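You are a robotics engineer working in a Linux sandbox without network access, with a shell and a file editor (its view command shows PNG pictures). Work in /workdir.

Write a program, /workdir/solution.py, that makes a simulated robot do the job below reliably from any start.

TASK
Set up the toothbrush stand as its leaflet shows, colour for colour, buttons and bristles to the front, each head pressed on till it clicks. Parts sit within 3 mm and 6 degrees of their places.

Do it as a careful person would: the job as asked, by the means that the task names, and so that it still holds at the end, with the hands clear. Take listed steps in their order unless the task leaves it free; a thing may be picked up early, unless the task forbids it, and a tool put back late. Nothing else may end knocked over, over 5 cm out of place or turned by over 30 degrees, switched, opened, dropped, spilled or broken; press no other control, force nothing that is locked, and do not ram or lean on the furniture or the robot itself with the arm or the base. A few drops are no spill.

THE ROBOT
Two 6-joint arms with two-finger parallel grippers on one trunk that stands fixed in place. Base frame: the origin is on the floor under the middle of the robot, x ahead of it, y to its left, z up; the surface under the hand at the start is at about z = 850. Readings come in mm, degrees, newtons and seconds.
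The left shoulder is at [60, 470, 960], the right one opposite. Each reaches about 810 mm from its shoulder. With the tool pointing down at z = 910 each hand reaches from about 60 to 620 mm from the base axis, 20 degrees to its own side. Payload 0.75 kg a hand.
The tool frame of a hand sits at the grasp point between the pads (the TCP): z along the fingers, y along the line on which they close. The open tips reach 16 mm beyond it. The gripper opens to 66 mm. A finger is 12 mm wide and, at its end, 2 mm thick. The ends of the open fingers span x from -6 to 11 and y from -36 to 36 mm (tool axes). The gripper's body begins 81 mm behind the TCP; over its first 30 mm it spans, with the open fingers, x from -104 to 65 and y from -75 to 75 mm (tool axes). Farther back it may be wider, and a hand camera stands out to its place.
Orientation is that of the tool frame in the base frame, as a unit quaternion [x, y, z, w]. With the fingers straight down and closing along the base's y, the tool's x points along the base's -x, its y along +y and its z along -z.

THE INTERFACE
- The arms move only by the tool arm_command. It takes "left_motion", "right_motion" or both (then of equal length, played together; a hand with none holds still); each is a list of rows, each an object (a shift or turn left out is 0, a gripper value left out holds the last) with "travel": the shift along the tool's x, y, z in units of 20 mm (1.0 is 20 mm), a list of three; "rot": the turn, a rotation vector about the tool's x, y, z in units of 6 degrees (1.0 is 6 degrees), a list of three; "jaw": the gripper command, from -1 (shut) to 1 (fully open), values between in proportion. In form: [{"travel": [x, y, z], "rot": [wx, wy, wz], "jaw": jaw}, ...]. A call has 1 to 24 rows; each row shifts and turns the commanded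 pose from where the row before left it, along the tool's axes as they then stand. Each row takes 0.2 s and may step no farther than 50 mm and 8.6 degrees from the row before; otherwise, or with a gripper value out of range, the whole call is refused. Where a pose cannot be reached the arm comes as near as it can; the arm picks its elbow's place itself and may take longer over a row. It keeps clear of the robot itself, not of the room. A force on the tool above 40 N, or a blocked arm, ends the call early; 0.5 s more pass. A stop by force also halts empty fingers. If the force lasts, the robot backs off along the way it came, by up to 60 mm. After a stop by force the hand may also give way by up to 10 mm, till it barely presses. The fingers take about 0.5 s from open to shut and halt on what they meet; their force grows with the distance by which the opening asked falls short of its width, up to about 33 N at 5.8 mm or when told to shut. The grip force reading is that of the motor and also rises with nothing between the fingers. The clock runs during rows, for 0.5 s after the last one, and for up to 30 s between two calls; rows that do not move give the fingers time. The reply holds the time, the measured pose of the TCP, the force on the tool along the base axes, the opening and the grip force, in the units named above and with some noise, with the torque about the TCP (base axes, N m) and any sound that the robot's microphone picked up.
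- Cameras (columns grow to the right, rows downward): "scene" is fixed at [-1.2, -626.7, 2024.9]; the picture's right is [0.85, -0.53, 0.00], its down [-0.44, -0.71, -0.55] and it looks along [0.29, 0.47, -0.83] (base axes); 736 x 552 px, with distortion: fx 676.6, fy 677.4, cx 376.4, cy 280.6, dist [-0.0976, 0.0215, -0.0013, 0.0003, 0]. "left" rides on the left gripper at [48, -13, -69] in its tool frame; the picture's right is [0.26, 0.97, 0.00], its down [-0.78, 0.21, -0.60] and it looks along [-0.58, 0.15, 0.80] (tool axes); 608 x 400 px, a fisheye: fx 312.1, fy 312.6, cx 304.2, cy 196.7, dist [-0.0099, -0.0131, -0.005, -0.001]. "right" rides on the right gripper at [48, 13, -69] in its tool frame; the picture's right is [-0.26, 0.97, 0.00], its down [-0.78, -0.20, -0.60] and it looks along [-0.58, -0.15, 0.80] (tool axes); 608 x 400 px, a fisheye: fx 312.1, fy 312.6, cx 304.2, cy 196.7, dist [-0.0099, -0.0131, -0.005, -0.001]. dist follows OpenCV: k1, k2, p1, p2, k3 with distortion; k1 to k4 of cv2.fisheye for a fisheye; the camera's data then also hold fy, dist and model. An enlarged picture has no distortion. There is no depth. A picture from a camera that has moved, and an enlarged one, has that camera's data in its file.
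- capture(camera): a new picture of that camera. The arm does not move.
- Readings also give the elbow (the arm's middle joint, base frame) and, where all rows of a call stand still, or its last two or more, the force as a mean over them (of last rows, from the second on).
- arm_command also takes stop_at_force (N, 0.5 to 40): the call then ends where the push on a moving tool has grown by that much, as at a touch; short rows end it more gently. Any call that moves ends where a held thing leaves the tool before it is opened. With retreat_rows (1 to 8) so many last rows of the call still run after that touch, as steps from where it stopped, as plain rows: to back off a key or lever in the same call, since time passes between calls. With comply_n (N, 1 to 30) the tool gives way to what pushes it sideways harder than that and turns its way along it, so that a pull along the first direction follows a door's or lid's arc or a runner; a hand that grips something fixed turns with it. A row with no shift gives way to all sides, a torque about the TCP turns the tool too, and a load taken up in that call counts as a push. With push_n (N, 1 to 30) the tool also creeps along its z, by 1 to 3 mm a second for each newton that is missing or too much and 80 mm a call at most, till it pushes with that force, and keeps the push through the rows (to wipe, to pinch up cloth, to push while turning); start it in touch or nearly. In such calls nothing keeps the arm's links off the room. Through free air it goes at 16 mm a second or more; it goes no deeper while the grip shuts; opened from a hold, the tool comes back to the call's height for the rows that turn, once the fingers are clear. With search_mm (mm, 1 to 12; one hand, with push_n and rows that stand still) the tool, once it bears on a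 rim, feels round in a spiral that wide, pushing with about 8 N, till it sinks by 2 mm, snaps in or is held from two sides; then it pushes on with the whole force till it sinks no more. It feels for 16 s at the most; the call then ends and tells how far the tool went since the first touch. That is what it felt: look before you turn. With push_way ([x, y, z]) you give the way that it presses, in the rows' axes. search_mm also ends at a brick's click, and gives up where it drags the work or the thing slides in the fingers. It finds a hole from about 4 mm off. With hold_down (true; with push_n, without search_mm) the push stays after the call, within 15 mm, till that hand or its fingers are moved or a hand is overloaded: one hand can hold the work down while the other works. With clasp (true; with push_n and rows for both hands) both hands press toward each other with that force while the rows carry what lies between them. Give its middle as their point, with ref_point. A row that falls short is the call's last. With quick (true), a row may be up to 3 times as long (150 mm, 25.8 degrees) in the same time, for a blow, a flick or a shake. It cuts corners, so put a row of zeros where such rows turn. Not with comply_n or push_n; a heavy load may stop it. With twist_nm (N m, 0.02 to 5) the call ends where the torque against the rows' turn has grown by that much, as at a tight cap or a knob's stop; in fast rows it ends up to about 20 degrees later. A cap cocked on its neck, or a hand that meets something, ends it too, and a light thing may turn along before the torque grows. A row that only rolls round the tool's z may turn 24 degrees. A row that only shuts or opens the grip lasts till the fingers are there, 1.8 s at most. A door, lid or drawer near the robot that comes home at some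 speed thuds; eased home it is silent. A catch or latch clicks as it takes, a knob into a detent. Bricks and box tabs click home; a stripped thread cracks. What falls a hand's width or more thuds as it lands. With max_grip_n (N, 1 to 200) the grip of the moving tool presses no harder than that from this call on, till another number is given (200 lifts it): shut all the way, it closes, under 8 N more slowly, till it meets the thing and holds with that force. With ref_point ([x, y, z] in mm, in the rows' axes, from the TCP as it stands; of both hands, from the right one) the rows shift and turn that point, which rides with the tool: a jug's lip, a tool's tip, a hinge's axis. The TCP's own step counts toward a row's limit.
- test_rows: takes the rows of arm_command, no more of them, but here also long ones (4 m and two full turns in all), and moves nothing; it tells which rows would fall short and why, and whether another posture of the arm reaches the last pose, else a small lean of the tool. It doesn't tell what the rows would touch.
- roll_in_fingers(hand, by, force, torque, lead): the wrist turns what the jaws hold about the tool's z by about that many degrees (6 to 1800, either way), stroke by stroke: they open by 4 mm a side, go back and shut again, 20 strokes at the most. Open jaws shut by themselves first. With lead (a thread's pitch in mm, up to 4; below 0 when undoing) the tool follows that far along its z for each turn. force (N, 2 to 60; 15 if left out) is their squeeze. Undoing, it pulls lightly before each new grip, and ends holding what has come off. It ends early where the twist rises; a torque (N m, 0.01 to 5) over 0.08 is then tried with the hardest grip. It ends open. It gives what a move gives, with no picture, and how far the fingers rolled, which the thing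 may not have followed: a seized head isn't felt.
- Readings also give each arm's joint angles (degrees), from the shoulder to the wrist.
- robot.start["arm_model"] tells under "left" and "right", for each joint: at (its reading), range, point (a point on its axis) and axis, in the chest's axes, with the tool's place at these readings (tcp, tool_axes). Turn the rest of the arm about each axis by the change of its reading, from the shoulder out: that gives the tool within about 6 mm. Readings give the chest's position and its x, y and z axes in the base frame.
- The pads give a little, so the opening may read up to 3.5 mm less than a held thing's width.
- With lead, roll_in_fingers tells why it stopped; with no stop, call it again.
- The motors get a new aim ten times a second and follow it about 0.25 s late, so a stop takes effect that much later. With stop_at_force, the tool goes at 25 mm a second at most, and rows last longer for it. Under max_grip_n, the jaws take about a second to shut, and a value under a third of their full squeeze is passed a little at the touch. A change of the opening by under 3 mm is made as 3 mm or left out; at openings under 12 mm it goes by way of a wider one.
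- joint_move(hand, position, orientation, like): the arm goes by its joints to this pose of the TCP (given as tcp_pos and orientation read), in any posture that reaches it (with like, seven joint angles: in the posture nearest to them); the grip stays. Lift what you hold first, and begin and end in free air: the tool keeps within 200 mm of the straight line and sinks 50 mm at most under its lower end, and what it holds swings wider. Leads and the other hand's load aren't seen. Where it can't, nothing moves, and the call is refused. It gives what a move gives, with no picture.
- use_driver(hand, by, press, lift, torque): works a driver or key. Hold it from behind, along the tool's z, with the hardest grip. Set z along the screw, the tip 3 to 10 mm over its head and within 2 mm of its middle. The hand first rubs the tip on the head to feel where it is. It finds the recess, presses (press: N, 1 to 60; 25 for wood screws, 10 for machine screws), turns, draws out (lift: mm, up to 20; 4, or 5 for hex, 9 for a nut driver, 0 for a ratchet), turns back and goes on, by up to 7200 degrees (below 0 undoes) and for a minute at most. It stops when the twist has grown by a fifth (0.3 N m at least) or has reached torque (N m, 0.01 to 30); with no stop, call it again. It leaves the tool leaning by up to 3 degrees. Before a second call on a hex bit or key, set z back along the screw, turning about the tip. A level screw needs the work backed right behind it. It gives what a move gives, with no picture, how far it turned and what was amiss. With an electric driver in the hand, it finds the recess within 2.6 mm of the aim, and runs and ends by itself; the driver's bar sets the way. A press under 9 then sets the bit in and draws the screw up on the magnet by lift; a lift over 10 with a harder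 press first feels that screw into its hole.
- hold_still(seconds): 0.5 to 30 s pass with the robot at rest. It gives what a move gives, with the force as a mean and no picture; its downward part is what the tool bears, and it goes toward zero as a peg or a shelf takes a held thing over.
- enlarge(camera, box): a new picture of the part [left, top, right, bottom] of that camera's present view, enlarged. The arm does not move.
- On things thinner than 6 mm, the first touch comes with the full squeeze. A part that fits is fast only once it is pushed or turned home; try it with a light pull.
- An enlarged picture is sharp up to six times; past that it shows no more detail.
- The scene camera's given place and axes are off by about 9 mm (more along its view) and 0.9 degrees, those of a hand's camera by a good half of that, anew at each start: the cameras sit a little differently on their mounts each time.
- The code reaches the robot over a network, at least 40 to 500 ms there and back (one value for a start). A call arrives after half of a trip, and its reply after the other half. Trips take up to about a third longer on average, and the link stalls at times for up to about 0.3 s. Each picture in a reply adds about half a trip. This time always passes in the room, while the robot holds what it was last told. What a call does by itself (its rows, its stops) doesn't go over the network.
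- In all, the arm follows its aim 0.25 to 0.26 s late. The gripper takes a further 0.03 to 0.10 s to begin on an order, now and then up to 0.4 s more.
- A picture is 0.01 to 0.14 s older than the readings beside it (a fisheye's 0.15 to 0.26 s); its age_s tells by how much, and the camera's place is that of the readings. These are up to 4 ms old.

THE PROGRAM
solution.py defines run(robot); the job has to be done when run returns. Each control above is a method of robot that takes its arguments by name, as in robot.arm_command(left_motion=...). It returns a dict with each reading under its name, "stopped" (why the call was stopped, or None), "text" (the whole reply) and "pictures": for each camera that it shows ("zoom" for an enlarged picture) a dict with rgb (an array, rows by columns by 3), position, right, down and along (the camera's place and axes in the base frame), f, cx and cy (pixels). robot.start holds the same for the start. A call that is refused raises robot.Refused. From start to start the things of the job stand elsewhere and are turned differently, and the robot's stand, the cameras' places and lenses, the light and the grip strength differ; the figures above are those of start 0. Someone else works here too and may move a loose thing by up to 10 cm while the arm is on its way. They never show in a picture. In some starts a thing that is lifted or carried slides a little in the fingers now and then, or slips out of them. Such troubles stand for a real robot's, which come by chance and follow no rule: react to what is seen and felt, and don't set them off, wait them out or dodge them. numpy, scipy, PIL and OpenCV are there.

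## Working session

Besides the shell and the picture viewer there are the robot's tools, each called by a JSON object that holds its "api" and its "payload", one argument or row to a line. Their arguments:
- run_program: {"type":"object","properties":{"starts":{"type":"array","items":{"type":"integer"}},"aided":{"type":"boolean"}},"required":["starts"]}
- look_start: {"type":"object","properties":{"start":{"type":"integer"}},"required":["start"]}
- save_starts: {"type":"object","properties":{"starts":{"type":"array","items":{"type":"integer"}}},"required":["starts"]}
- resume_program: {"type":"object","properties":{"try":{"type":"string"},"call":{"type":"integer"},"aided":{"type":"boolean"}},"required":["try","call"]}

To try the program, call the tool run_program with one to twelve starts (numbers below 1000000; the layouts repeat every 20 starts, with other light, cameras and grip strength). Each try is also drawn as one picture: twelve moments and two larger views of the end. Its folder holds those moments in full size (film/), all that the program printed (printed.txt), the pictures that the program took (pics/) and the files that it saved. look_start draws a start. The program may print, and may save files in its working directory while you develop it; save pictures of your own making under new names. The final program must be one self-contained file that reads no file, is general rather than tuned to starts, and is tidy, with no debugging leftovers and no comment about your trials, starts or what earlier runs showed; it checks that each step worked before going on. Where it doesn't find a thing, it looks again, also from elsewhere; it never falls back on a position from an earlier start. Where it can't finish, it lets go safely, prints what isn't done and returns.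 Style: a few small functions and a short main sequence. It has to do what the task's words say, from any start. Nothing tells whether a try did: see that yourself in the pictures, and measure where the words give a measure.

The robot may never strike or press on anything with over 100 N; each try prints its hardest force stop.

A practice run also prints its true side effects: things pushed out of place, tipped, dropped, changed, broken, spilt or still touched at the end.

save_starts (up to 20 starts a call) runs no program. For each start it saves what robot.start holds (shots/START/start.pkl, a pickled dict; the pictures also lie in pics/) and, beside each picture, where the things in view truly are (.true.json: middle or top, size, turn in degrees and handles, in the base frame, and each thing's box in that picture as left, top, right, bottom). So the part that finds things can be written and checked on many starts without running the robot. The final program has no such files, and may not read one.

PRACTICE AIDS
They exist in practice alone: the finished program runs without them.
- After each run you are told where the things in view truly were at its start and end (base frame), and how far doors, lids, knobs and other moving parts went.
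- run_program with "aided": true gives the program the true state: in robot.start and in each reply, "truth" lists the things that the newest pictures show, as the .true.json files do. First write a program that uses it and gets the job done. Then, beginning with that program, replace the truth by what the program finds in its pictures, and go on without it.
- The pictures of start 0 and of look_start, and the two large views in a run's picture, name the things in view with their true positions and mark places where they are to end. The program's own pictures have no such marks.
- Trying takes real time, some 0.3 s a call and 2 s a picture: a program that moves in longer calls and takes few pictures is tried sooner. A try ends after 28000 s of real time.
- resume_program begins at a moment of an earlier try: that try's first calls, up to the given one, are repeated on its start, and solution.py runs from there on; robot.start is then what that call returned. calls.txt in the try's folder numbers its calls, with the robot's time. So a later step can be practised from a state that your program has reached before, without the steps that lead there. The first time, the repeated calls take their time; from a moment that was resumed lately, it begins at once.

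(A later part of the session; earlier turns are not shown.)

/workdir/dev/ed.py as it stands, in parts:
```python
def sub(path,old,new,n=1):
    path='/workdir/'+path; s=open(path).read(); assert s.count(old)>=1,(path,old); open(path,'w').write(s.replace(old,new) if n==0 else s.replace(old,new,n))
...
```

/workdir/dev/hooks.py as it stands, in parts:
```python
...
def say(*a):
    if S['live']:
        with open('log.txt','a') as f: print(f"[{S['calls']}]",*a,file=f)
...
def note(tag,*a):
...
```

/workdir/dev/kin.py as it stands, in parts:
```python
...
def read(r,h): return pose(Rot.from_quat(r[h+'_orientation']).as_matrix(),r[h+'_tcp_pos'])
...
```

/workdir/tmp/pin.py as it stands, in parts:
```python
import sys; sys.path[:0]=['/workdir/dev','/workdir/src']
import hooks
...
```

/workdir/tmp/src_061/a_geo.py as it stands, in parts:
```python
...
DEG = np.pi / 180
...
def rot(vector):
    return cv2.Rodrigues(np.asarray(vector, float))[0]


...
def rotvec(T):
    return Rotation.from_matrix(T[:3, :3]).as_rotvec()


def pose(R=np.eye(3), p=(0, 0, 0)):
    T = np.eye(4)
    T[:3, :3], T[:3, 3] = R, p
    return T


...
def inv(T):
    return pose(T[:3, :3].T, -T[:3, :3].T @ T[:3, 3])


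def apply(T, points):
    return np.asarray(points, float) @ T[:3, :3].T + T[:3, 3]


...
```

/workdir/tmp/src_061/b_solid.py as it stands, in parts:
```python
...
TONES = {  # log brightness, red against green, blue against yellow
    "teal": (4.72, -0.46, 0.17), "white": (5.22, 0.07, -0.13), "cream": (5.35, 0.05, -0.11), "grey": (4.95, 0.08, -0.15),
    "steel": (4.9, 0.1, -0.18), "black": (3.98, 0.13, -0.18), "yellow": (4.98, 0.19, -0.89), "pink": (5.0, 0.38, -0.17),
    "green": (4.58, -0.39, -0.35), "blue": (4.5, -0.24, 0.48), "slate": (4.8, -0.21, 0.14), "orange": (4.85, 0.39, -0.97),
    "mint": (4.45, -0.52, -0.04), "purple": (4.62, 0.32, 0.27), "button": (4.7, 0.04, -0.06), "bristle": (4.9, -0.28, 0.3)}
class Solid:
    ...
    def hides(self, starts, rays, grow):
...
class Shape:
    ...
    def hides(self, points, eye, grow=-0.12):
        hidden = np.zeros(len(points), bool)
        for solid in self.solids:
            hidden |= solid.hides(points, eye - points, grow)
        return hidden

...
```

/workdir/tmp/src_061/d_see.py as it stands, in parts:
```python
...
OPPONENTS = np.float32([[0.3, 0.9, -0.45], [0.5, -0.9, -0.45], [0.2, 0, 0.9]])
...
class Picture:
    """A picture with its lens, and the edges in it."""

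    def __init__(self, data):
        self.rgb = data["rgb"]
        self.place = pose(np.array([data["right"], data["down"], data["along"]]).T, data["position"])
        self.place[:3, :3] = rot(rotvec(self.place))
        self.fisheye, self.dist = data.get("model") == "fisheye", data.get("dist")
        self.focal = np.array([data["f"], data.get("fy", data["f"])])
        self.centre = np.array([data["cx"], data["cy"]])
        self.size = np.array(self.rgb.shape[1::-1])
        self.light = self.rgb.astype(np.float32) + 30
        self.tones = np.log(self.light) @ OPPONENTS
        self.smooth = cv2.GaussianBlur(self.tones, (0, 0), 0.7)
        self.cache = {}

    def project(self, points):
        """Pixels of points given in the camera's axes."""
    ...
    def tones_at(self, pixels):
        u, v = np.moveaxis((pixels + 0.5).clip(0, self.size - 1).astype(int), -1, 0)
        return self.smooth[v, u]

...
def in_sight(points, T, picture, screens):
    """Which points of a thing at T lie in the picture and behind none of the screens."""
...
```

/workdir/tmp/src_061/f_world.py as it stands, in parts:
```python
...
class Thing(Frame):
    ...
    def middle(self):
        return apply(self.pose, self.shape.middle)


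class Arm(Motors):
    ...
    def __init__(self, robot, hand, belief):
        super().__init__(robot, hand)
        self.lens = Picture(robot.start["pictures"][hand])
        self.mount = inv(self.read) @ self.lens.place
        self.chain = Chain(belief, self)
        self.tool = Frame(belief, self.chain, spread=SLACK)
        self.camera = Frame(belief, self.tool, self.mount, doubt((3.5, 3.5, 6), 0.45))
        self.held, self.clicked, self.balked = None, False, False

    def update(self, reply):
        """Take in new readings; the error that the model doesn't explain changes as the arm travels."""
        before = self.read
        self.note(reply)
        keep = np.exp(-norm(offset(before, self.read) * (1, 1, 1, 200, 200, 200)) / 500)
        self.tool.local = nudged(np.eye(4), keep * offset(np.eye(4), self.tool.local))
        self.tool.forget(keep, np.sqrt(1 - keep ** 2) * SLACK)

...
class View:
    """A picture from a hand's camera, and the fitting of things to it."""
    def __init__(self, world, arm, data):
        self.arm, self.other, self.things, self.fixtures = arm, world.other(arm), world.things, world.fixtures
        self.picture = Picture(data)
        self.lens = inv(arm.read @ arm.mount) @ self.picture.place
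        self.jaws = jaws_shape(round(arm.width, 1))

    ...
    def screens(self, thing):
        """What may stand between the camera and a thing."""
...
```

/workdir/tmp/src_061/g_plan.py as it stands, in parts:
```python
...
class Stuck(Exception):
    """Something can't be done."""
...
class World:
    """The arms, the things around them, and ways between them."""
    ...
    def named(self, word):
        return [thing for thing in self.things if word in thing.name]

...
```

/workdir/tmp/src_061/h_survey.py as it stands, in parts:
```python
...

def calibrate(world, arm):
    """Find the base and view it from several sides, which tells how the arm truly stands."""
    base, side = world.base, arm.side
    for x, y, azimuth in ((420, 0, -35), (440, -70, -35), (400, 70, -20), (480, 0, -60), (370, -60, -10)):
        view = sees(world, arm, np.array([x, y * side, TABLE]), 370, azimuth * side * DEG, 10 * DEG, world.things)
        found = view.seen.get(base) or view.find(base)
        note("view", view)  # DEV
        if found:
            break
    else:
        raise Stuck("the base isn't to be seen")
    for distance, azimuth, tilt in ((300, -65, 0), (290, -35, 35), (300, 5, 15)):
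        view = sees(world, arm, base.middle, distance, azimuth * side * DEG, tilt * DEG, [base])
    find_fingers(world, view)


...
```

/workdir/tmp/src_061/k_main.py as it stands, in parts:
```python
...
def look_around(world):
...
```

```bash
cd /workdir && sed -n 300,335p src/j_pick.py; cat > dev/replay.py <<'EOF'
"""replay of a run's pictures through the perception code"""
import os; os.environ['OMP_NUM_THREADS']=os.environ['OPENBLAS_NUM_THREADS']='1'
import sys,glob,json,pickle; sys.path[:0]=['/workdir/dev','/workdir/src']
import hooks,k_main,numpy as np,cv2
from k_main import *
from scipy.spatial.transform import Rotation
class R:
    class Refused(Exception): pass
def load(path):
    d=json.load(open(path[:-4]+'.json')); d['rgb']=cv2.imread(path)[...,::-1].copy(); return d
def setarm(arm,d):
    P=pose(np.array([d["right"],d["down"],d["along"]]).T,d["position"]); P[:3,:3]=rot(rotvec(P)); T=P@inv(arm.mount)
    h=arm.hand+'_'
    arm.update({h+'orientation':Rotation.from_matrix(T[:3,:3]).as_quat(),h+'tcp_pos':T[:3,3],h+'joint angles':[0,0,0,0,0,1,0],h+'gripper_width':arm.width,h+'force':[0,0,0]})
def world(start):
    r=R(); r.start=pickle.load(open(f'/workdir/shots/{start}/start.pkl','rb')); return World(r)
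def live(dirn):
    os.makedirs(dirn,exist_ok=True); os.chdir(dirn); hooks.S['live']=True; open('log.txt','w')
EOF
cat > tmp/r315.py <<'EOF'
import sys; sys.path[:0]=['/workdir/dev']
from replay import *
pics=sorted(p for p in glob.glob('/workdir/runs/061_start315/pics/*.png') if not p.split('/')[-1].startswith('000'))
w=world(315); live('/workdir/tmp/r315'); it=iter(pics)
real=World.visit
World.visit=lambda s,a,p:True; World.park=lambda s,a:None
def view(s,arm,around=None,radius=0):
    p=next(it); hooks.say('PIC',p[-14:],arm.hand); assert arm.hand in p,p
    d=load(p); setarm(arm,d); return View(s,arm,d)
World.view=view
for k in range(2):
    try: look_around(w)
    except Exception as e: print('E',repr(e))
    for t in w.things: print(t.name,t.known,t.middle.round(),end='; ')
    print()
    if w.fixtures: break
pickle.dump([T for s,T in w.fixtures],open('fx.pkl','wb')); hooks.note('mark',w,'x')
print([T[:3,3].round() for s,T in w.fixtures])
EOF
sleep 3; ls shots/315; time timeout 400 python tmp/r315.py; cut -c1-260 tmp/r315/log.txt | tail -110
```

```text
    def press(self):
        """Push straight down, harder and harder, till it clicks."""
        arm, q = self.arm, self.arm.q
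        point, aim, trim, start = self.thing.pose[:3, 3], arm.aim, np.zeros(6), arm.tool.pose
        for force in (5, 10, 14, 18, 22, 26, 30):
            trim += 0.7 * (arm.joints(shift(z=arm.tool.pose[2, 3] - start[2, 3]) @ start) - arm.q)
            done = arm.clicked or arm.send(arm.rows(np.linspace(arm.aim, aim + arm.give(q, -force * UP, point) + trim, 4)[1:]) + [{}])
            note("press", force, offset(self.goal, self.thing.pose) / doubt(1, 1), arm.force, arm.width)  # DEV
            if arm.clicked or not done or self.off()[2] < -4:
                break
        arm.send(arm.rows(np.linspace(arm.aim, arm.q - arm.sag(arm.q) + arm.bias, 6)[1:]) + [{}])

    def seat_it(self):
        """Face or press the part as its sort needs; true if it may be let go."""
        if not self.snaps:
            if self.way.turns:
                self.align()
            self.lower(self.way.drop + 0.3, 1.2, 2.5)
            return True
        self.watch_face()
        if abs(self.twist()) > 4.5 * DEG:
            return False
        self.lower(2.5, 3.5, 7)
        self.press()
        return self.arm.clicked or self.is_in()

    def open_up(self):
        """Open the jaws. A head may cling to a finger, so they part as far as there is room, till the bar holds the brush back."""
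        world, arm = self.world, self.arm
        others = world.obstacles([arm, self.thing])
        wide = [width for width in range(32, 57, 2) if self.snaps and world.room(arm, [arm.q], width, others)[0] > 4]
        note("open", wide[-1:])  # DEV
        arm.jaws(max(wide, default=self.width + MARGIN))

    def release(self):
pics
start.pkl
E Stuck('not all parts are to be seen')
base True [418. -97. 870.]; bar True [313. 194. 864.]; cup True [ 467. -334.  893.]; tube True [ 390. -515.  915.]; floss True [ 481. -521.  876.]; white handle True [390. 248. 938.]; black handle True [383. 112. 937.]; pink handle False [ 320. -342.  936.]; blue ring True [459. 108. 865.]; yellow ring True [466. 244. 866.]; green ring True [462. 176. 865.]; head True [ 310. -447.  891.]; cover True [ 351. -344.  866.]; head True [ 310. -386.  891.]; cover True [ 401. -380.  865.]; head True [ 310. -324.  892.]; cover True [ 397. -311.  866.]; 
E AssertionError('/workdir/runs/061_start315/pics/233_right.png')
base True [418. -97. 870.]; bar True [313. 194. 864.]; cup True [ 466. -334.  894.]; tube True [ 390. -515.  915.]; floss True [ 481. -521.  877.]; white handle True [390. 248. 938.]; black handle True [383. 112. 937.]; pink handle False [415. 333. 936.]; blue ring True [459. 108. 865.]; yellow ring True [466. 244. 865.]; green ring True [463. 176. 865.]; head True [ 310. -447.  891.]; cover True [ 351. -344.  866.]; head True [ 310. -386.  891.]; cover True [ 401. -380.  865.]; head True [ 310. -324.  892.]; cover True [ 397. -311.  866.]; 
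[]
[0] view 33 l base .82/.73/s.6/z0 whitH .75/.68/s.4/z1 blacH .89/.68/s.8/z0 blueR .74/.41/s1.0/z0 yellR .92/.22/s.7/z0 greeR .94/.65/s1.0/z0
[0] view 34 l ?pinkH .81/.68/s.2/z5 ?pinkH .19/.53/s.8/z1 ?pinkH .22/.36/s1.0/z3 ?pinkH .13/.46/s1.0/z0
[0] PIC s/085_left.png left
[0] view 35 l bar .96/.75/s.3/z0 whitH .87/.67/s1.0/z1 blacH .90/.61/s.5/z1 yellR .75/.20/s1.0/z0 greeR .89/.48/s1.0/z1
[0] view 36 l ?pinkH .80/.62/s1.0/z4 ?pinkH .43/.44/s.9/z3 ?pinkH .27/.38/s.7/z1
[0] PIC s/091_left.png left
[0] view 37 l base .87/.70/s.5/z0 whitH .80/.74/s1.0/z0 blacH .87/.76/s1.0/z0 blueR .30/.06/s.9/z0 yellR .87/.24/s.7/z0 greeR .98/.58/s1.0/z0
[0] view 38 l ?pinkH .79/.69/s1.0/z5 ?pinkH .83/.66/s.4/z4 ?pinkH .79/.73/s1.0/z7 ?pinkH .15/.50/s1.0/z1
[0] PIC s/093_left.png left
[0] view 39 l whitH .84/.65/s1.0/z0 blueR .39/.06/s1.0/z0 yellR .91/.36/s1.0/z0 greeR .97/.17/s.4/z0
[0] view 40 l ?pinkH .65/.68/s1.0/z4 ?pinkH .92/.40/s.3/z4 ?pinkH .34/.48/s1.0/z2 ?pinkH .30/.68/s.3/z1
[0] PIC s/097_left.png left
[0] view 41 l base .82/.76/s.1/z0 bar .92/.76/s1.0/z1 whitH .81/.73/s1.0/z0 blacH .39/.74/s.1/z0 blueR .85/.43/s1.0/z0 greeR .99/.72/s1.0/z0
[0] view 42 l ?pinkH .82/.74/s1.0/z5 ?pinkH .82/.63/s.5/z4 ?pinkH .74/.66/s.8/z7 ?pinkH .27/.33/s1.0/z0
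[0] PIC s/100_left.png left
[0] view 43 l bar .76/.52/s.0/z0 blacH .75/.57/s.9/z0 blueR .96/.80/s1.0/z0 yellR .88/.36/s1.0/z0 greeR .96/.70/s1.0/z0
[0] view 44 l ?pinkH .23/.43/s.4/z1 ?pinkH .23/.41/s1.0/z1 ?pinkH .26/.27/s1.0/z7 ?pinkH .20/.52/s1.0/z3
[0] PIC s/104_left.png left
[0] view 45 l base .85/.72/s.5/z0 bar .89/.62/s.4/z0 whitH .83/.70/s1.0/z0 blacH .72/.72/s1.0/z0 blueR .94/.91/s.4/z0 yellR .94/.26/s1.0/z0 greeR .51/.28/s1.0/z0
[0] view 46 l ?pinkH .61/.67/s1.0/z4 ?pinkH .86/.40/s.3/z4 ?pinkH .41/.48/s1.0/z2 ?pinkH .40/.30/s.6/z4
[0] PIC s/107_left.png left
[0] view 47 l 
[0] view 48 l ?pinkH .21/.50/s.9/z1 ?pinkH .18/.62/s.5/z4
[0] PIC s/111_left.png left
[0] view 49 l bar .97/.76/s.5/z0 whitH .76/.35/s.2/z0 blacH .79/.74/s.7/z1 blueR .69/.27/s1.0/z0 greeR .90/.62/s.7/z0
[0] view 50 l ?pinkH .75/.58/s.3/z3 ?pinkH .99/.50/s.1/z3 ?pinkH .18/.51/s1.0/z0 ?pinkH .38/.39/s.4/z4
[0] PIC s/114_left.png left
[0] view 51 l whitH .87/.43/s.5/z0 blueR .89/.72/s.6/z0 yellR .94/.27/s1.0/z0 greeR .93/.58/s1.0/z0
[0] view 52 l ?pinkH .91/.47/s.2/z0 ?pinkH .64/.74/s.7/z3 ?pinkH .21/.47/s1.0/z2 ?pinkH .18/.38/s.7/z4
[0] PIC s/118_left.png left
[0] view 53 l base .80/.74/s.6/z0 whitH .74/.71/s.4/z0 blacH .88/.67/s.9/z0 blueR .75/.38/s1.0/z0 yellR .90/.24/s.6/z0 greeR .95/.64/s1.0/z0
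[0] view 54 l ?pinkH .80/.60/s.3/z5 ?pinkH .20/.52/s.7/z4 ?pinkH .20/.55/s.7/z2 ?pinkH .17/.37/s1.0/z2
[0] PIC s/124_left.png left
[0] view 55 l bar .97/.79/s.3/z0 whitH .83/.67/s1.0/z1 blacH .86/.56/s.5/z1 yellR .76/.20/s1.0/z0 greeR .96/.46/s1.0/z0
[0] view 56 l ?pinkH .31/.54/s.3/z0 ?pinkH .80/.63/s1.0/z4 ?pinkH .33/.46/s1.0/z1 ?pinkH .35/.40/s.8/z1
[0] PIC /132_right.png right
[0] view 57 r base .77/.96/s.9/z1 tube .91/.67/s1.0/z0 cup .94/.70/s1.0/z0 head .85/.78/s.8/z0 flos .99/.74/s1.0/z0 cove .98/.65/s.8/z0 cove .92/.67/s1.0/z0 cove .79/.63/s1.0/z0
[0] view 58 r ?pinkH .34/.36/s.8/z1 ?pinkH .15/.29/s.9/z1 ?pinkH .26/.33/s1.0/z1 ?pinkH .18/.48/s1.0/z1
[0] PIC /134_right.png right
[0] view 59 r base .80/.96/s.6/z1 tube .91/.56/s.8/z1 cup .92/.70/s1.0/z1 head .82/.83/s1.0/z1 head .82/.75/s.7/z0 flos .99/.75/s1.0/z0 cove .76/.74/s1.0/z0 cove .94/.76/s1.0/z0 cove .90/.75/s1.0/z0
[0] view 60 r ?pinkH .24/.22/s.9/z0 ?pinkH .24/.41/s.9/z0 ?pinkH .32/.25/s.6/z0 ?pinkH .26/.40/s1.0/z2
[0] PIC /138_right.png right
[0] view 61 r base .80/.96/s.6/z1 tube .90/.64/s1.0/z1 cup .92/.70/s.8/z0 head .86/.81/s1.0/z0 head .89/.78/s1.0/z0 head .84/.80/s1.0/z0 flos .99/.74/s1.0/z0 cove .85/.65/s1.0/z0 cove .98/.70/s1.0/z0 cove .86/.66/s1.0/z0
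[0] view 62 r ?pinkH .24/.23/s.6/z1 ?pinkH .34/.36/s.7/z0 ?pinkH .17/.30/s1.0/z1 ?pinkH .20/.41/s.8/z0
[0] PIC /141_right.png right
[0] view 63 r base .73/.97/s.9/z1 cup .90/.50/s.6/z1
[0] view 64 r ?pinkH .33/.33/s1.0/z1 ?pinkH .24/.59/s.6/z2 ?pinkH .17/.28/s.9/z1 ?pinkH .24/.36/s.3/z5
[0] PIC /144_right.png right
[0] view 65 r base .80/.96/s1.0/z0 bar .98/.82/s1.0/z1 cup .94/.77/s1.0/z0 cove .99/.60/s1.0/z1 cove .99/.70/s1.0/z1 cove .99/.66/s1.0/z0
[0] view 66 r ?pinkH .32/.45/s1.0/z1 ?pinkH .20/.33/s1.0/z1 ?pinkH .09/.33/s.3/z2 ?pinkH .27/.37/s.4/z1
[0] PIC /148_right.png right
[0] view 67 r tube .81/.69/s1.0/z1 cup .96/.33/s1.0/z1 head .87/.70/s.5/z0 flos .99/.75/s1.0/z1 cove .97/.74/s.7/z0
[0] view 68 r ?pinkH .27/.43/s1.0/z1 ?pinkH .29/.35/s.9/z0 ?pinkH .20/.41/s1.0/z1 ?pinkH .23/.25/s.9/z2
[0] PIC /151_right.png right
[0] view 69 r base .80/.95/s.7/z1 tube .78/.51/s1.0/z1 cup .79/.79/s1.0/z0 head .83/.82/s1.0/z0 head .80/.80/s1.0/z1 head .89/.75/s1.0/z1 flos 1.00/.73/s1.0/z0 cove .88/.75/s.8/z0 cove .81/.68/s1.0/z0 cove .99/.68/s1.0/z0
[0] view 70 r ?pinkH .26/.39/s1.0/z1 ?pinkH .30/.26/s.4/z1 ?pinkH .23/.34/s1.0/z1 ?pinkH .29/.28/s1.0/z0
[0] PIC /155_right.png right
[0] view 71 r tube .78/.27/s1.0/z2 cup .96/.61/s.7/z1 flos .97/.70/s1.0/z1 cove .79/.73/s1.0/z0 cove .97/.79/s1.0/z0
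[0] view 72 r ?pinkH .30/.40/s1.0/z0 ?pinkH .18/.26/s1.0/z0 ?pinkH .27/.29/s.7/z1 ?pinkH .24/.39/s1.0/z1
[0] PIC /158_right.png right
[0] view 73 r base .81/.97/s.8/z1 blacH .86/.85/s.8/z0 cup .98/.67/s1.0/z1 blueR .87/.53/s1.0/z1
[0] view 74 r ?pinkH .63/.36/s.7/z1 ?pinkH .37/.39/s.8/z2 ?pinkH .39/.40/s.6/z1 ?pinkH .27/.36/s1.0/z1
[0] PIC /164_right.png right
[0] view 75 r base .82/.94/s.4/z1 tube .79/.65/s1.0/z0 cup .78/.80/s1.0/z1 head .80/.95/s.5/z0 head .77/.87/s.9/z0 head .77/.84/s1.0/z0 cove .99/.63/s1.0/z0 cove .97/.69/s1.0/z0 cove .99/.67/s1.0/z0
[0] view 76 r ?pinkH .28/.35/s1.0/z0 ?pinkH .30/.42/s1.0/z3 ?pinkH .31/.26/s1.0/z1 ?pinkH .23/.42/s1.0/z1
[0] unknown ['pink handle']
[0] PIC /172_right.png right
[0] view 77 r base .74/.96/s.9/z1 bar .99/.85/s1.0/z1 blacH .57/.76/s.3/z0 cup .88/.75/s.7/z1 cove .82/.56/s.5/z0 blueR .94/.37/s1.0/z0
[0] view 78 r 
[0] PIC /175_right.png right
[0] view 79 r base .76/.98/s.9/z1 blueR .87/.57/s1.0/z1 yellR .95/.62/s1.0/z1 greeR .82/.70/s1.0/z1
[0] PIC /180_right.png right
[0] view 80 r base .81/.93/s1.0/z1 bar .97/.85/s1.0/z1 whitH .34/.35/s.2/z0 blacH .61/.79/s.3/z0 cup .91/.84/s1.0/z1 cove .91/.59/s1.0/z1
[0] PIC /184_right.png right
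[0] view 81 r base .80/.96/s.9/z1 tube .88/.67/s1.0/z1 cup .94/.82/s.2/z0 head .86/.92/s.6/z0 head .84/.82/s.9/z0 head .82/.83/s1.0/z0 cove .98/.66/s1.0/z0 cove .99/.72/s1.0/z0 cove .89/.67/s1.0/z0 blueR .89/.20/s1.0/z0 greeR .92/.44/s1.0/z0
[0] PIC s/190_left.png left
[0] view 82 l jaws .99/.90/s1.0/z1 base .88/.73/s.7/z0 whitH .80/.72/s.6/z0 blacH .72/.65/s1.0/z0 head .82/.91/s.2/z0 blueR .93/.77/s.9/z1 yellR .79/.05/s1.0/z0 greeR .96/.59/s1.0/z0
[0] view 83 l 
[0] PIC s/193_left.png left
[0] view 84 l base .91/.74/s.8/z1 cup .89/.61/s1.0/z1 cove .99/.76/s.7/z0 cove .99/.77/s.7/z0
[0] PIC s/196_left.png left
[0] view 85 l base .87/.71/s.9/z1 blacH .90/.64/s.9/z1 head .83/.83/s.4/z0 head .83/.82/s.5/z0 head .82/.74/s1.0/z0 cove .99/.78/s1.0/z0 cove .99/.70/s.5/z0 blueR .90/.50/s1.0/z1
[0] PIC s/199_left.png left
[0] view 86 l base .85/.73/s.8/z1 blacH .89/.68/s1.0/z0 head .90/.77/s.9/z0 cove .98/.75/s1.0/z0 cove .99/.74/s.6/z0 cove .93/.71/s.9/z0 blueR .92/.44/s1.0/z0 yellR .83/.24/s1.0/z0
[0] PIC s/203_left.png left
[0] view 87 l jaws 1.00/.69/s1.0/z1 base .87/.72/s.5/z0 whitH .81/.75/s1.0/z0 blacH .87/.75/s1.0/z0 blueR .26/.05/s.8/z0 yellR .89/.22/s.6/z0 greeR .93/.62/s1.0/z0
[0] view 88 l ?pinkH .80/.72/s1.0/z5 ?pinkH .33/.52/s1.0/z1 ?pinkH .81/.73/s1.0/z7 ?pinkH .12/.42/s.8/z1
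[0] PIC s/205_left.png left
[0] view 89 l whitH .84/.66/s1.0/z1 blueR .43/.07/s1.0/z0 yellR .85/.39/s1.0/z0 greeR .97/.15/s.4/z0
[0] view 90 l ?pinkH .64/.67/s1.0/z4 ?pinkH .94/.62/s.3/z4 ?pinkH .60/.69/s1.0/z7 ?pinkH .38/.53/s.8/z0
[0] PIC s/208_left.png left
[0] view 91 l base .85/.74/s.1/z0 bar .93/.74/s1.0/z1 whitH .81/.73/s1.0/z1 blacH .58/.71/s.2/z0 blueR .88/.46/s1.0/z0 greeR .99/.73/s1.0/z0
[0] view 92 l ?pinkH .82/.74/s1.0/z5 ?pinkH .90/.72/s.7/z5 ?pinkH .34/.52/s1.0/z2 ?pinkH .14/.50/s1.0/z2
[0] PIC s/211_left.png left
[0] view 93 l bar .79/.46/s.0/z0 blacH .75/.61/s.8/z0 blueR .98/.77/s1.0/z0 yellR .88/.36/s1.0/z1 greeR .93/.67/s1.0/z0
[0] view 94 l ?pinkH .17/.42/s.5/z1 ?pinkH .25/.51/s1.0/z0 ?pinkH .16/.48/s1.0/z0 ?pinkH .28/.51/s1.0/z2
[0] PIC s/215_left.png left
[0] view 95 l base .88/.71/s.5/z1 bar .92/.67/s.4/z0 whitH .85/.68/s1.0/z0 blacH .75/.71/s1.0/z0 blueR .96/.83/s.3/z0 yellR .95/.26/s1.0/z0 greeR .56/.28/s1.0/z0
[0] view 96 l ?pinkH .47/.20/s.6/z1 ?pinkH .79/.60/s1.0/z7 ?pinkH .44/.48/s1.0/z1 ?pinkH .17/.47/s.9/z1
[0] PIC s/218_left.png left
[0] view 97 l 
[0] view 98 l ?pinkH .22/.50/s.9/z0 ?pinkH .14/.48/s.7/z2
[0] PIC s/221_left.png left
[0] view 99 l bar .98/.79/s.5/z0 whitH .77/.35/s.2/z0 blacH .83/.73/s.8/z1 blueR .72/.30/s1.0/z0 greeR .91/.57/s.7/z0
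[0] view 100 l ?pinkH .82/.56/s.3/z3 ?pinkH .99/.50/s.1/z4 ?pinkH .41/.37/s.4/z4
[0] PIC s/224_left.png left
[0] view 101 l whitH .87/.42/s.5/z0 blueR .74/.66/s.7/z0 yellR .92/.31/s1.0/z0 greeR .87/.56/s1.0/z0
[0] view 102 l ?pinkH .68/.75/s.6/z4 ?pinkH .18/.35/s.6/z0 ?pinkH .20/.49/s1.0/z2
[0] PIC /233_right.png left
[0] MARK x cpu 33
real	0m33.689s
user	0m32.645s
sys	0m0.602s
```

```bash
cd /workdir && P=runs/061_start311/pics; L=$(ls $P/*.png | awk -F/ '{split($NF,a,"_"); if (a[1]>=596 && a[1]<=721) print}'); python mont.py tmp/m3.png 7 260 $L; grep -h "\] turn .*handle" runs/05[48]*/log.txt | awk '{print $3,$5,$6,$7}' | awk '($2>6||$2<-6) && $3-$4>5' | sort | tr '\n' ';'; echo; grep -h "\] turn .*handle" runs/05[48]*/log.txt | awk '{print $6}' | sort -n | uniq -c | tr '\n' ' '; sed -n 60,123p src/b_solid.py
```

```text
black -8.0 11.0 2.0;black 328.0 14.0 8.0;black 328.0 15.0 8.0;black 332.0 12.0 3.0;black 336.0 10.0 3.0;black 336.0 18.0 6.0;black 344.0 13.0 3.0;black 348.0 18.0 3.0;black 352.0 14.0 4.0;pink -28.0 9.0 3.0;pink 20.0 15.0 -4.0;white -12.0 13.0 4.0;white -8.0 16.0 -7.0;white 20.0 13.0 3.0;white 24.0 10.0 3.0;white 324.0 10.0 1.0;
      2 -1.0      21 0.0       3 1.0       5 2.0       5 3.0       8 4.0       3 5.0       4 6.0      10 7.0       6 8.0       7 9.0      11 10.0      11 11.0      13 12.0      16 13.0      30 14.0      40 15.0      52 16.0      40 17.0      53 18.0      34 19.0      16 20.0      16 21.0       1 22.0       2 23.0 
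    def distance(self, points):
        gap = (points @ self.planes[:, :3].T + self.planes[:, 3]).max(-1)
        for hole in self.holes:
            walls = hole.planes[hole.planes[:, 2] < 0.9]
            gap = np.maximum(gap, 0.01 - (points @ walls[:, :3].T + walls[:, 3]).max(-1))
        return gap


class Shape:
    """A rigid thing made of solids; error tells how far off a pose found by its outline may be."""

    def __init__(self, *solids, error=doubt(0.12, 0.1)):
        self.solids, self.error = solids, np.diag(error ** 2)
        self.points = np.vstack([s.points for s in solids])
        self.low, self.high = self.points.min(0), self.points.max(0)
        self.middle = (self.low + self.high) / 2
        self.radius = norm(self.points - self.middle).max()
        parts = [(s, 1) for s in solids] + [(h, -1) for s in solids for h in s.holes]
        self.ends = np.vstack([s.points[s.ends] for s, _ in parts])
        self.sides = np.vstack([s.sides for s, _ in parts])
        self.sharp = np.hstack([s.sharp for s, _ in parts])
        self.outer = np.hstack([np.full(len(s.ends), sign > 0) for s, sign in parts])
        self.round = np.hstack([np.full(len(s.ends), s.round) for s, _ in parts])
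        self.painted = np.hstack([np.full(len(s.ends), s.colour != "") for s, _ in parts])
        self.tones = np.vstack([np.tile(TONES.get(s.colour, (0, 0, 0)), (len(s.ends), 1)) for s, _ in parts])

    def paint(self):
        """Points on the open surface, with their normals and tones."""
        parts = []
        for solid in filter(lambda s: s.colour, self.solids):
            points, normals = solid.skin(200)
            free = np.flatnonzero(self.distance(points) > -0.005)
            free = free[solid.distance(points[free]) < 0.005]
            free = free[np.linspace(0, len(free) - 1, 40 if solid is self.solids[0] else 10).astype(int)]
            parts.append((points[free], normals[free], np.tile(TONES[solid.colour], (len(free), 1))))
        return [np.vstack(p) for p in zip(*parts)]

    def hides(self, points, eye, grow=-0.12):
        hidden = np.zeros(len(points), bool)
        for solid in self.solids:
            hidden |= solid.hides(points, eye - points, grow)
        return hidden

    def distance(self, points):
        return np.min([s.distance(points) for s in self.solids], 0)


def lathe(*profile, at=(0, 0), n=36):
    """Points of a turned body; the profile lists (radius, height)."""
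    a = np.arange(n) * 2 * np.pi / n
    return np.vstack([np.c_[at[0] + r * np.cos(a), at[1] + r * np.sin(a), np.full(n, z)] for r, z in profile])


def block(x, y, z0, z1, at=(0, 0), fillet=0.0):
    """Points of a box with half sizes x and y."""
    signs = np.array(list(itertools.product((-1, 1), repeat=3)))
    corners = signs * (np.array([x, y, (z1 - z0) / 2]) - fillet) + (*at, (z0 + z1) / 2)
    if not fillet:
        return corners
    arc = np.array([v for v in itertools.product(range(4), repeat=3) if sum(v) == 3])
    return (corners[:, None] + fillet * signs[:, None] * arc / norm(arc)[:, None]).reshape(-1, 3)
```

View /workdir/tmp/m3.png

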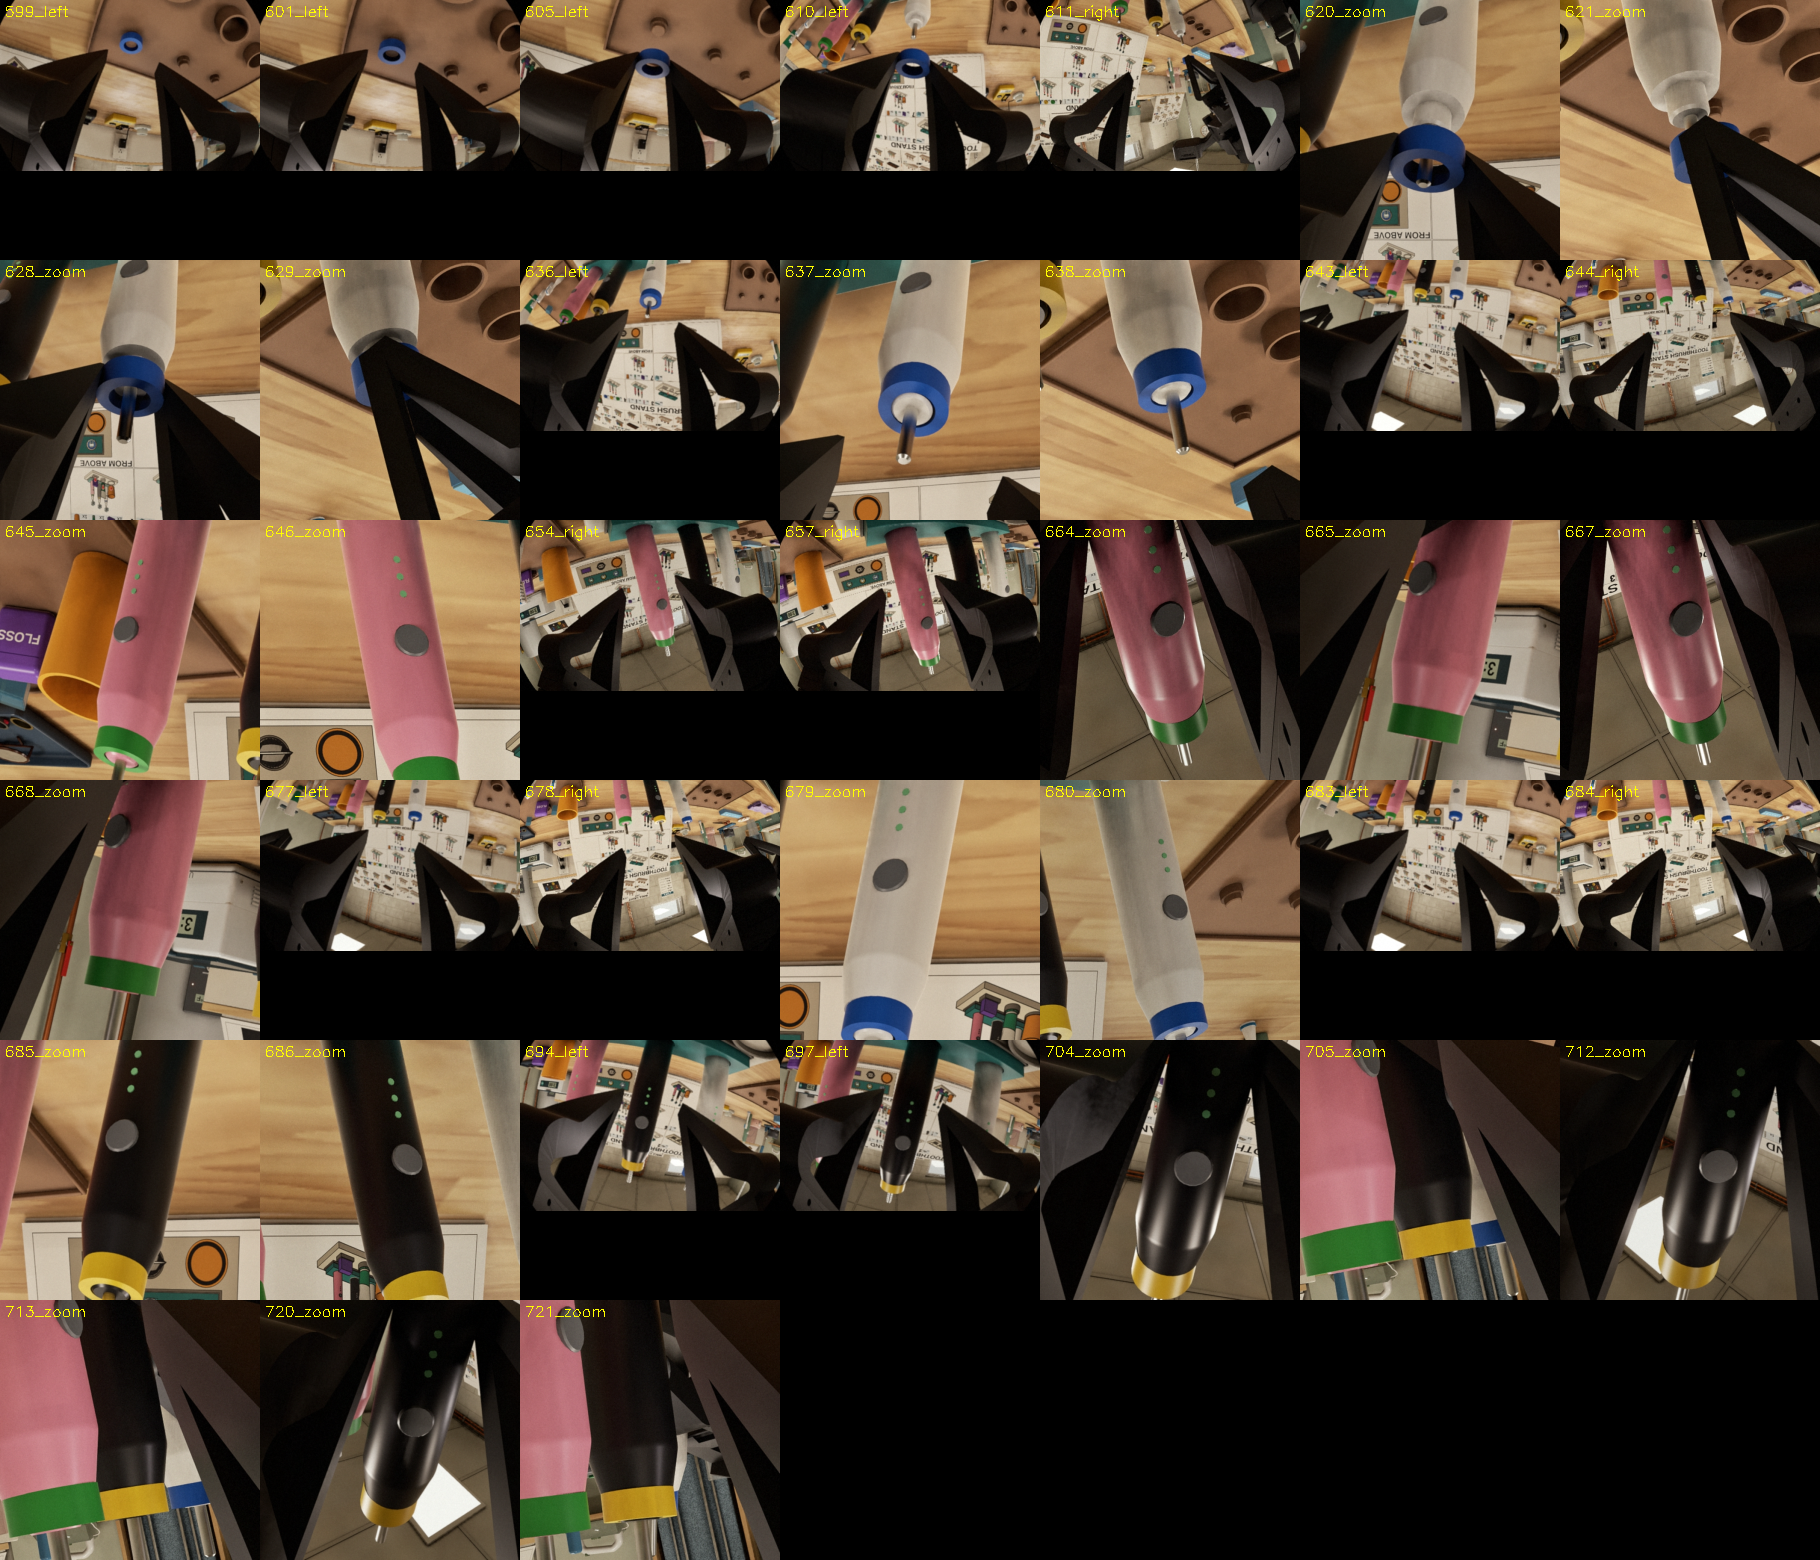

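```bash
cd /workdir && grep -h "\] turn head" runs/05[48]*/log.txt | awk '$5-$6>5{print $5}' | sort -n | uniq -c | tr '\n' ' '; echo;  grep -h "\] turn tube" runs/05[48]*/log.txt | awk '$5-$6>5{print $5}' | sort -n | uniq -c | tr '\n' ' '; echo; python - <<'EOF'
import sys; sys.path[:0]=['/workdir/dev']
from ed import *
sub(D,'''    """A picture with its lens, and the edges in it."""

    def __init__(self, data):''','''    """A picture with its lens, and the edges in it; the gains take out the camera's colour cast."""

    def __init__(self, data, gains=1.0):''')
sub(D,"self.light = self.rgb.astype(np.float32) + 30","self.light = self.rgb * np.float32(gains) + 30")
sub(F,"        self.held, self.clicked, self.balked = None, False, False\n","        self.held, self.clicked, self.balked, self.gains = None, False, False, np.ones(3)\n")
sub(F,"self.picture = Picture(data)","self.picture = Picture(data, arm.gains)")
sub(H,'''def calibrate(world, arm):''','''def balance(view, base):
    """Take half of the colour cast that the base's deck still shows out of a camera."""
    (points, normals, tones), T = base.shape.paint, inv(view.pose) @ base.pose
    deck = points[(normals[:, 2] > 0.9) & (tones == TONES["cream"]).all(1)]
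    deck = deck[~base.shape.hides(deck, inv(T)[:3, 3]) & in_sight(deck, T, view.picture, view.screens(base))]
    if view.seen.get(base) and len(deck) > 3:
        cast = np.median(view.picture.tones_at(view.picture.project(apply(T, deck))), 0) - TONES["cream"]
        note("cast", view.arm.hand, len(deck), str(cast.round(2).tolist()))  # DEV
        view.arm.gains *= np.exp(-0.5 * (cast * (0, 1, 1)) @ np.linalg.inv(OPPONENTS))


def calibrate(world, arm):''')
sub(H,'''tilt * DEG, [base])
    find_fingers''','''tilt * DEG, [base])
        balance(view, base)
    find_fingers''')
EOF
cat > tmp/rall.py <<'EOF'
import sys; sys.path[:0]=['/workdir/dev']
from replay import *
import h_survey
run,bal=sys.argv[1],int(sys.argv[2])
pics=sorted(p for p in glob.glob(f'/workdir/runs/{run}/pics/*.png') if not p.split('/')[-1].startswith('000') and 'zoom' not in p)
w=world(315); live(f'/workdir/tmp/rr/{run}_{bal}'); it=iter(pics)
hooks.overlay=lambda v:np.zeros((2,2,3),np.uint8)
if not bal: h_survey.balance=lambda v,b:None
World.visit=lambda s,a,p:True; World.park=lambda s,a:None
n=[0]
def view(s,arm,around=None,radius=0):
    p=next(it)
    while arm.hand not in p: p=next(it)
    n[0]+=1
    if n[0]>16: raise Stuck('long')
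    d=load(p); setarm(arm,d); return View(s,arm,d)
World.view=view
try: look_around(w)
except Exception as e: print('E',repr(e),[t.name for t in w.things if not t.known])
import re
L=open('log.txt').read()
def col(k): 
    v=[float(x) for x in re.findall(r'[ ]'+k+r' [.\d]+/([.\d]+)/s(?:1.0|.[789])',L)]; return f"{k} {np.mean(v):.2f}" if v else k+' -'
print(run,bal,n[0],w.left.gains.round(2).tolist(),w.right.gains.round(2).tolist(),[int(w.named(c+' handle')[0].middle[1]) for c in('black','white','pink')],*[col(k) for k in('whitH','pinkH','blacH','cove','head','tube','yellR','flos')])
EOF
time (for s in 315 311 310 302 304 305 307 309 316 318 313 300; do echo 061_start$s 1; done | xargs -P2 -L1 python tmp/rall.py); grep -h cast tmp/rr/061_start315_1/log.txt
```

```text
      1 14.0       1 16.0       1 20.0       1 21.0       1 22.0       1 23.0       1 24.0       3 26.0       2 27.0       3 28.0       1 29.0       3 30.0       1 31.0       1 32.0       2 33.0       3 35.0       2 36.0       4 37.0       3 38.0       2 39.0       3 40.0       1 41.0       2 43.0       3 44.0       1 45.0       1 46.0       1 47.0       1 48.0       2 49.0       1 50.0       1 51.0       1 52.0       3 54.0       3 55.0       2 56.0       3 57.0       3 58.0       1 59.0       6 60.0       8 61.0       4 62.0       3 63.0       2 64.0       3 65.0       4 66.0       1 69.0       1 72.0       1 73.0 
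      1 145.0       1 151.0       1 152.0       1 161.0       1 164.0       1 165.0       1 177.0       1 206.0       1 213.0       1 214.0       1 231.0       1 237.0       1 244.0       1 245.0       1 255.0 
061_start315 1 14 [1.09, 0.98, 0.91] [1.02, 1.0, 0.98] [110, 178, 247] whitH 0.90 pinkH 0.84 blacH - cove 0.68 head 0.83 tube 0.61 yellR 0.56 flos 0.71
061_start311 1 15 [1.0, 1.0, 1.0] [0.99, 1.0, 1.03] [308, 376, 443] whitH 0.89 pinkH 0.80 blacH 0.71 cove 0.69 head 0.82 tube - yellR - flos 0.84
061_start310 1 13 [1.03, 1.0, 0.96] [1.0, 1.0, 1.0] [199, 267, 336] whitH 0.88 pinkH 0.72 blacH 0.77 cove 0.76 head 0.83 tube - yellR 0.46 flos -
061_start302 1 14 [0.98, 1.0, 1.03] [0.91, 1.02, 1.11] [305, 372, 441] whitH 0.82 pinkH 0.74 blacH 0.70 cove 0.73 head 0.80 tube 0.79 yellR 0.38 flos -
061_start304 1 13 [1.02, 1.0, 0.97] [1.02, 0.99, 0.98] [205, 273, 341] whitH 0.91 pinkH 0.89 blacH 0.79 cove 0.80 head 0.92 tube - yellR 0.65 flos -
061_start305 1 14 [1.03, 1.0, 0.97] [1.0, 1.0, 0.99] [264, 332, 399] whitH 0.88 pinkH 0.82 blacH 0.73 cove 0.69 head - tube 0.53 yellR 0.54 flos 0.63
061_start307 1 13 [1.02, 1.0, 0.98] [1.01, 1.0, 1.0] [191, 259, 327] whitH 0.82 pinkH 0.78 blacH 0.78 cove - head 0.88 tube 0.56 yellR 0.47 flos 0.86
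061_start309 1 13 [1.01, 1.0, 0.99] [0.99, 1.0, 1.01] [233, 301, 370] whitH 0.84 pinkH 0.73 blacH 0.74 cove - head 0.87 tube 0.51 yellR 0.48 flos -
E Stuck('long') ['bar', 'green ring']
061_start316 1 17 [1.02, 1.0, 0.98] [1.02, 0.99, 0.99] [236, 304, 372] whitH - pinkH - blacH - cove 0.69 head 0.83 tube 0.64 yellR - flos 0.73
061_start318 1 14 [1.02, 1.0, 0.98] [1.04, 0.99, 0.96] [208, 277, 345] whitH 0.89 pinkH 0.79 blacH 0.74 cove 0.73 head 0.84 tube 0.51 yellR 0.32 flos 0.70
061_start313 1 14 [1.02, 1.0, 0.98] [0.99, 1.0, 1.0] [197, 265, 333] whitH 0.90 pinkH 0.82 blacH 0.75 cove 0.70 head 0.81 tube - yellR 0.64 flos 0.73
061_start300 1 14 [1.05, 0.99, 0.94] [1.01, 1.0, 0.98] [204, 272, 339] whitH 0.91 pinkH 0.87 blacH 0.78 cove 0.71 head 0.78 tube 0.48 yellR 0.32 flos 0.84
[0] cast right 13 [0.04, -0.02, 0.02]
[0] cast right 10 [0.16, -0.01, 0.02]
[0] cast right 10 [0.21, -0.01, 0.02]
[0] cast left 9 [-0.09, -0.1, 0.11]
[0] cast left 8 [-0.03, -0.06, 0.08]
[0] cast left 10 [-0.01, -0.04, 0.04]
real	1m23.570s
user	2m30.625s
sys	0m4.286s
```

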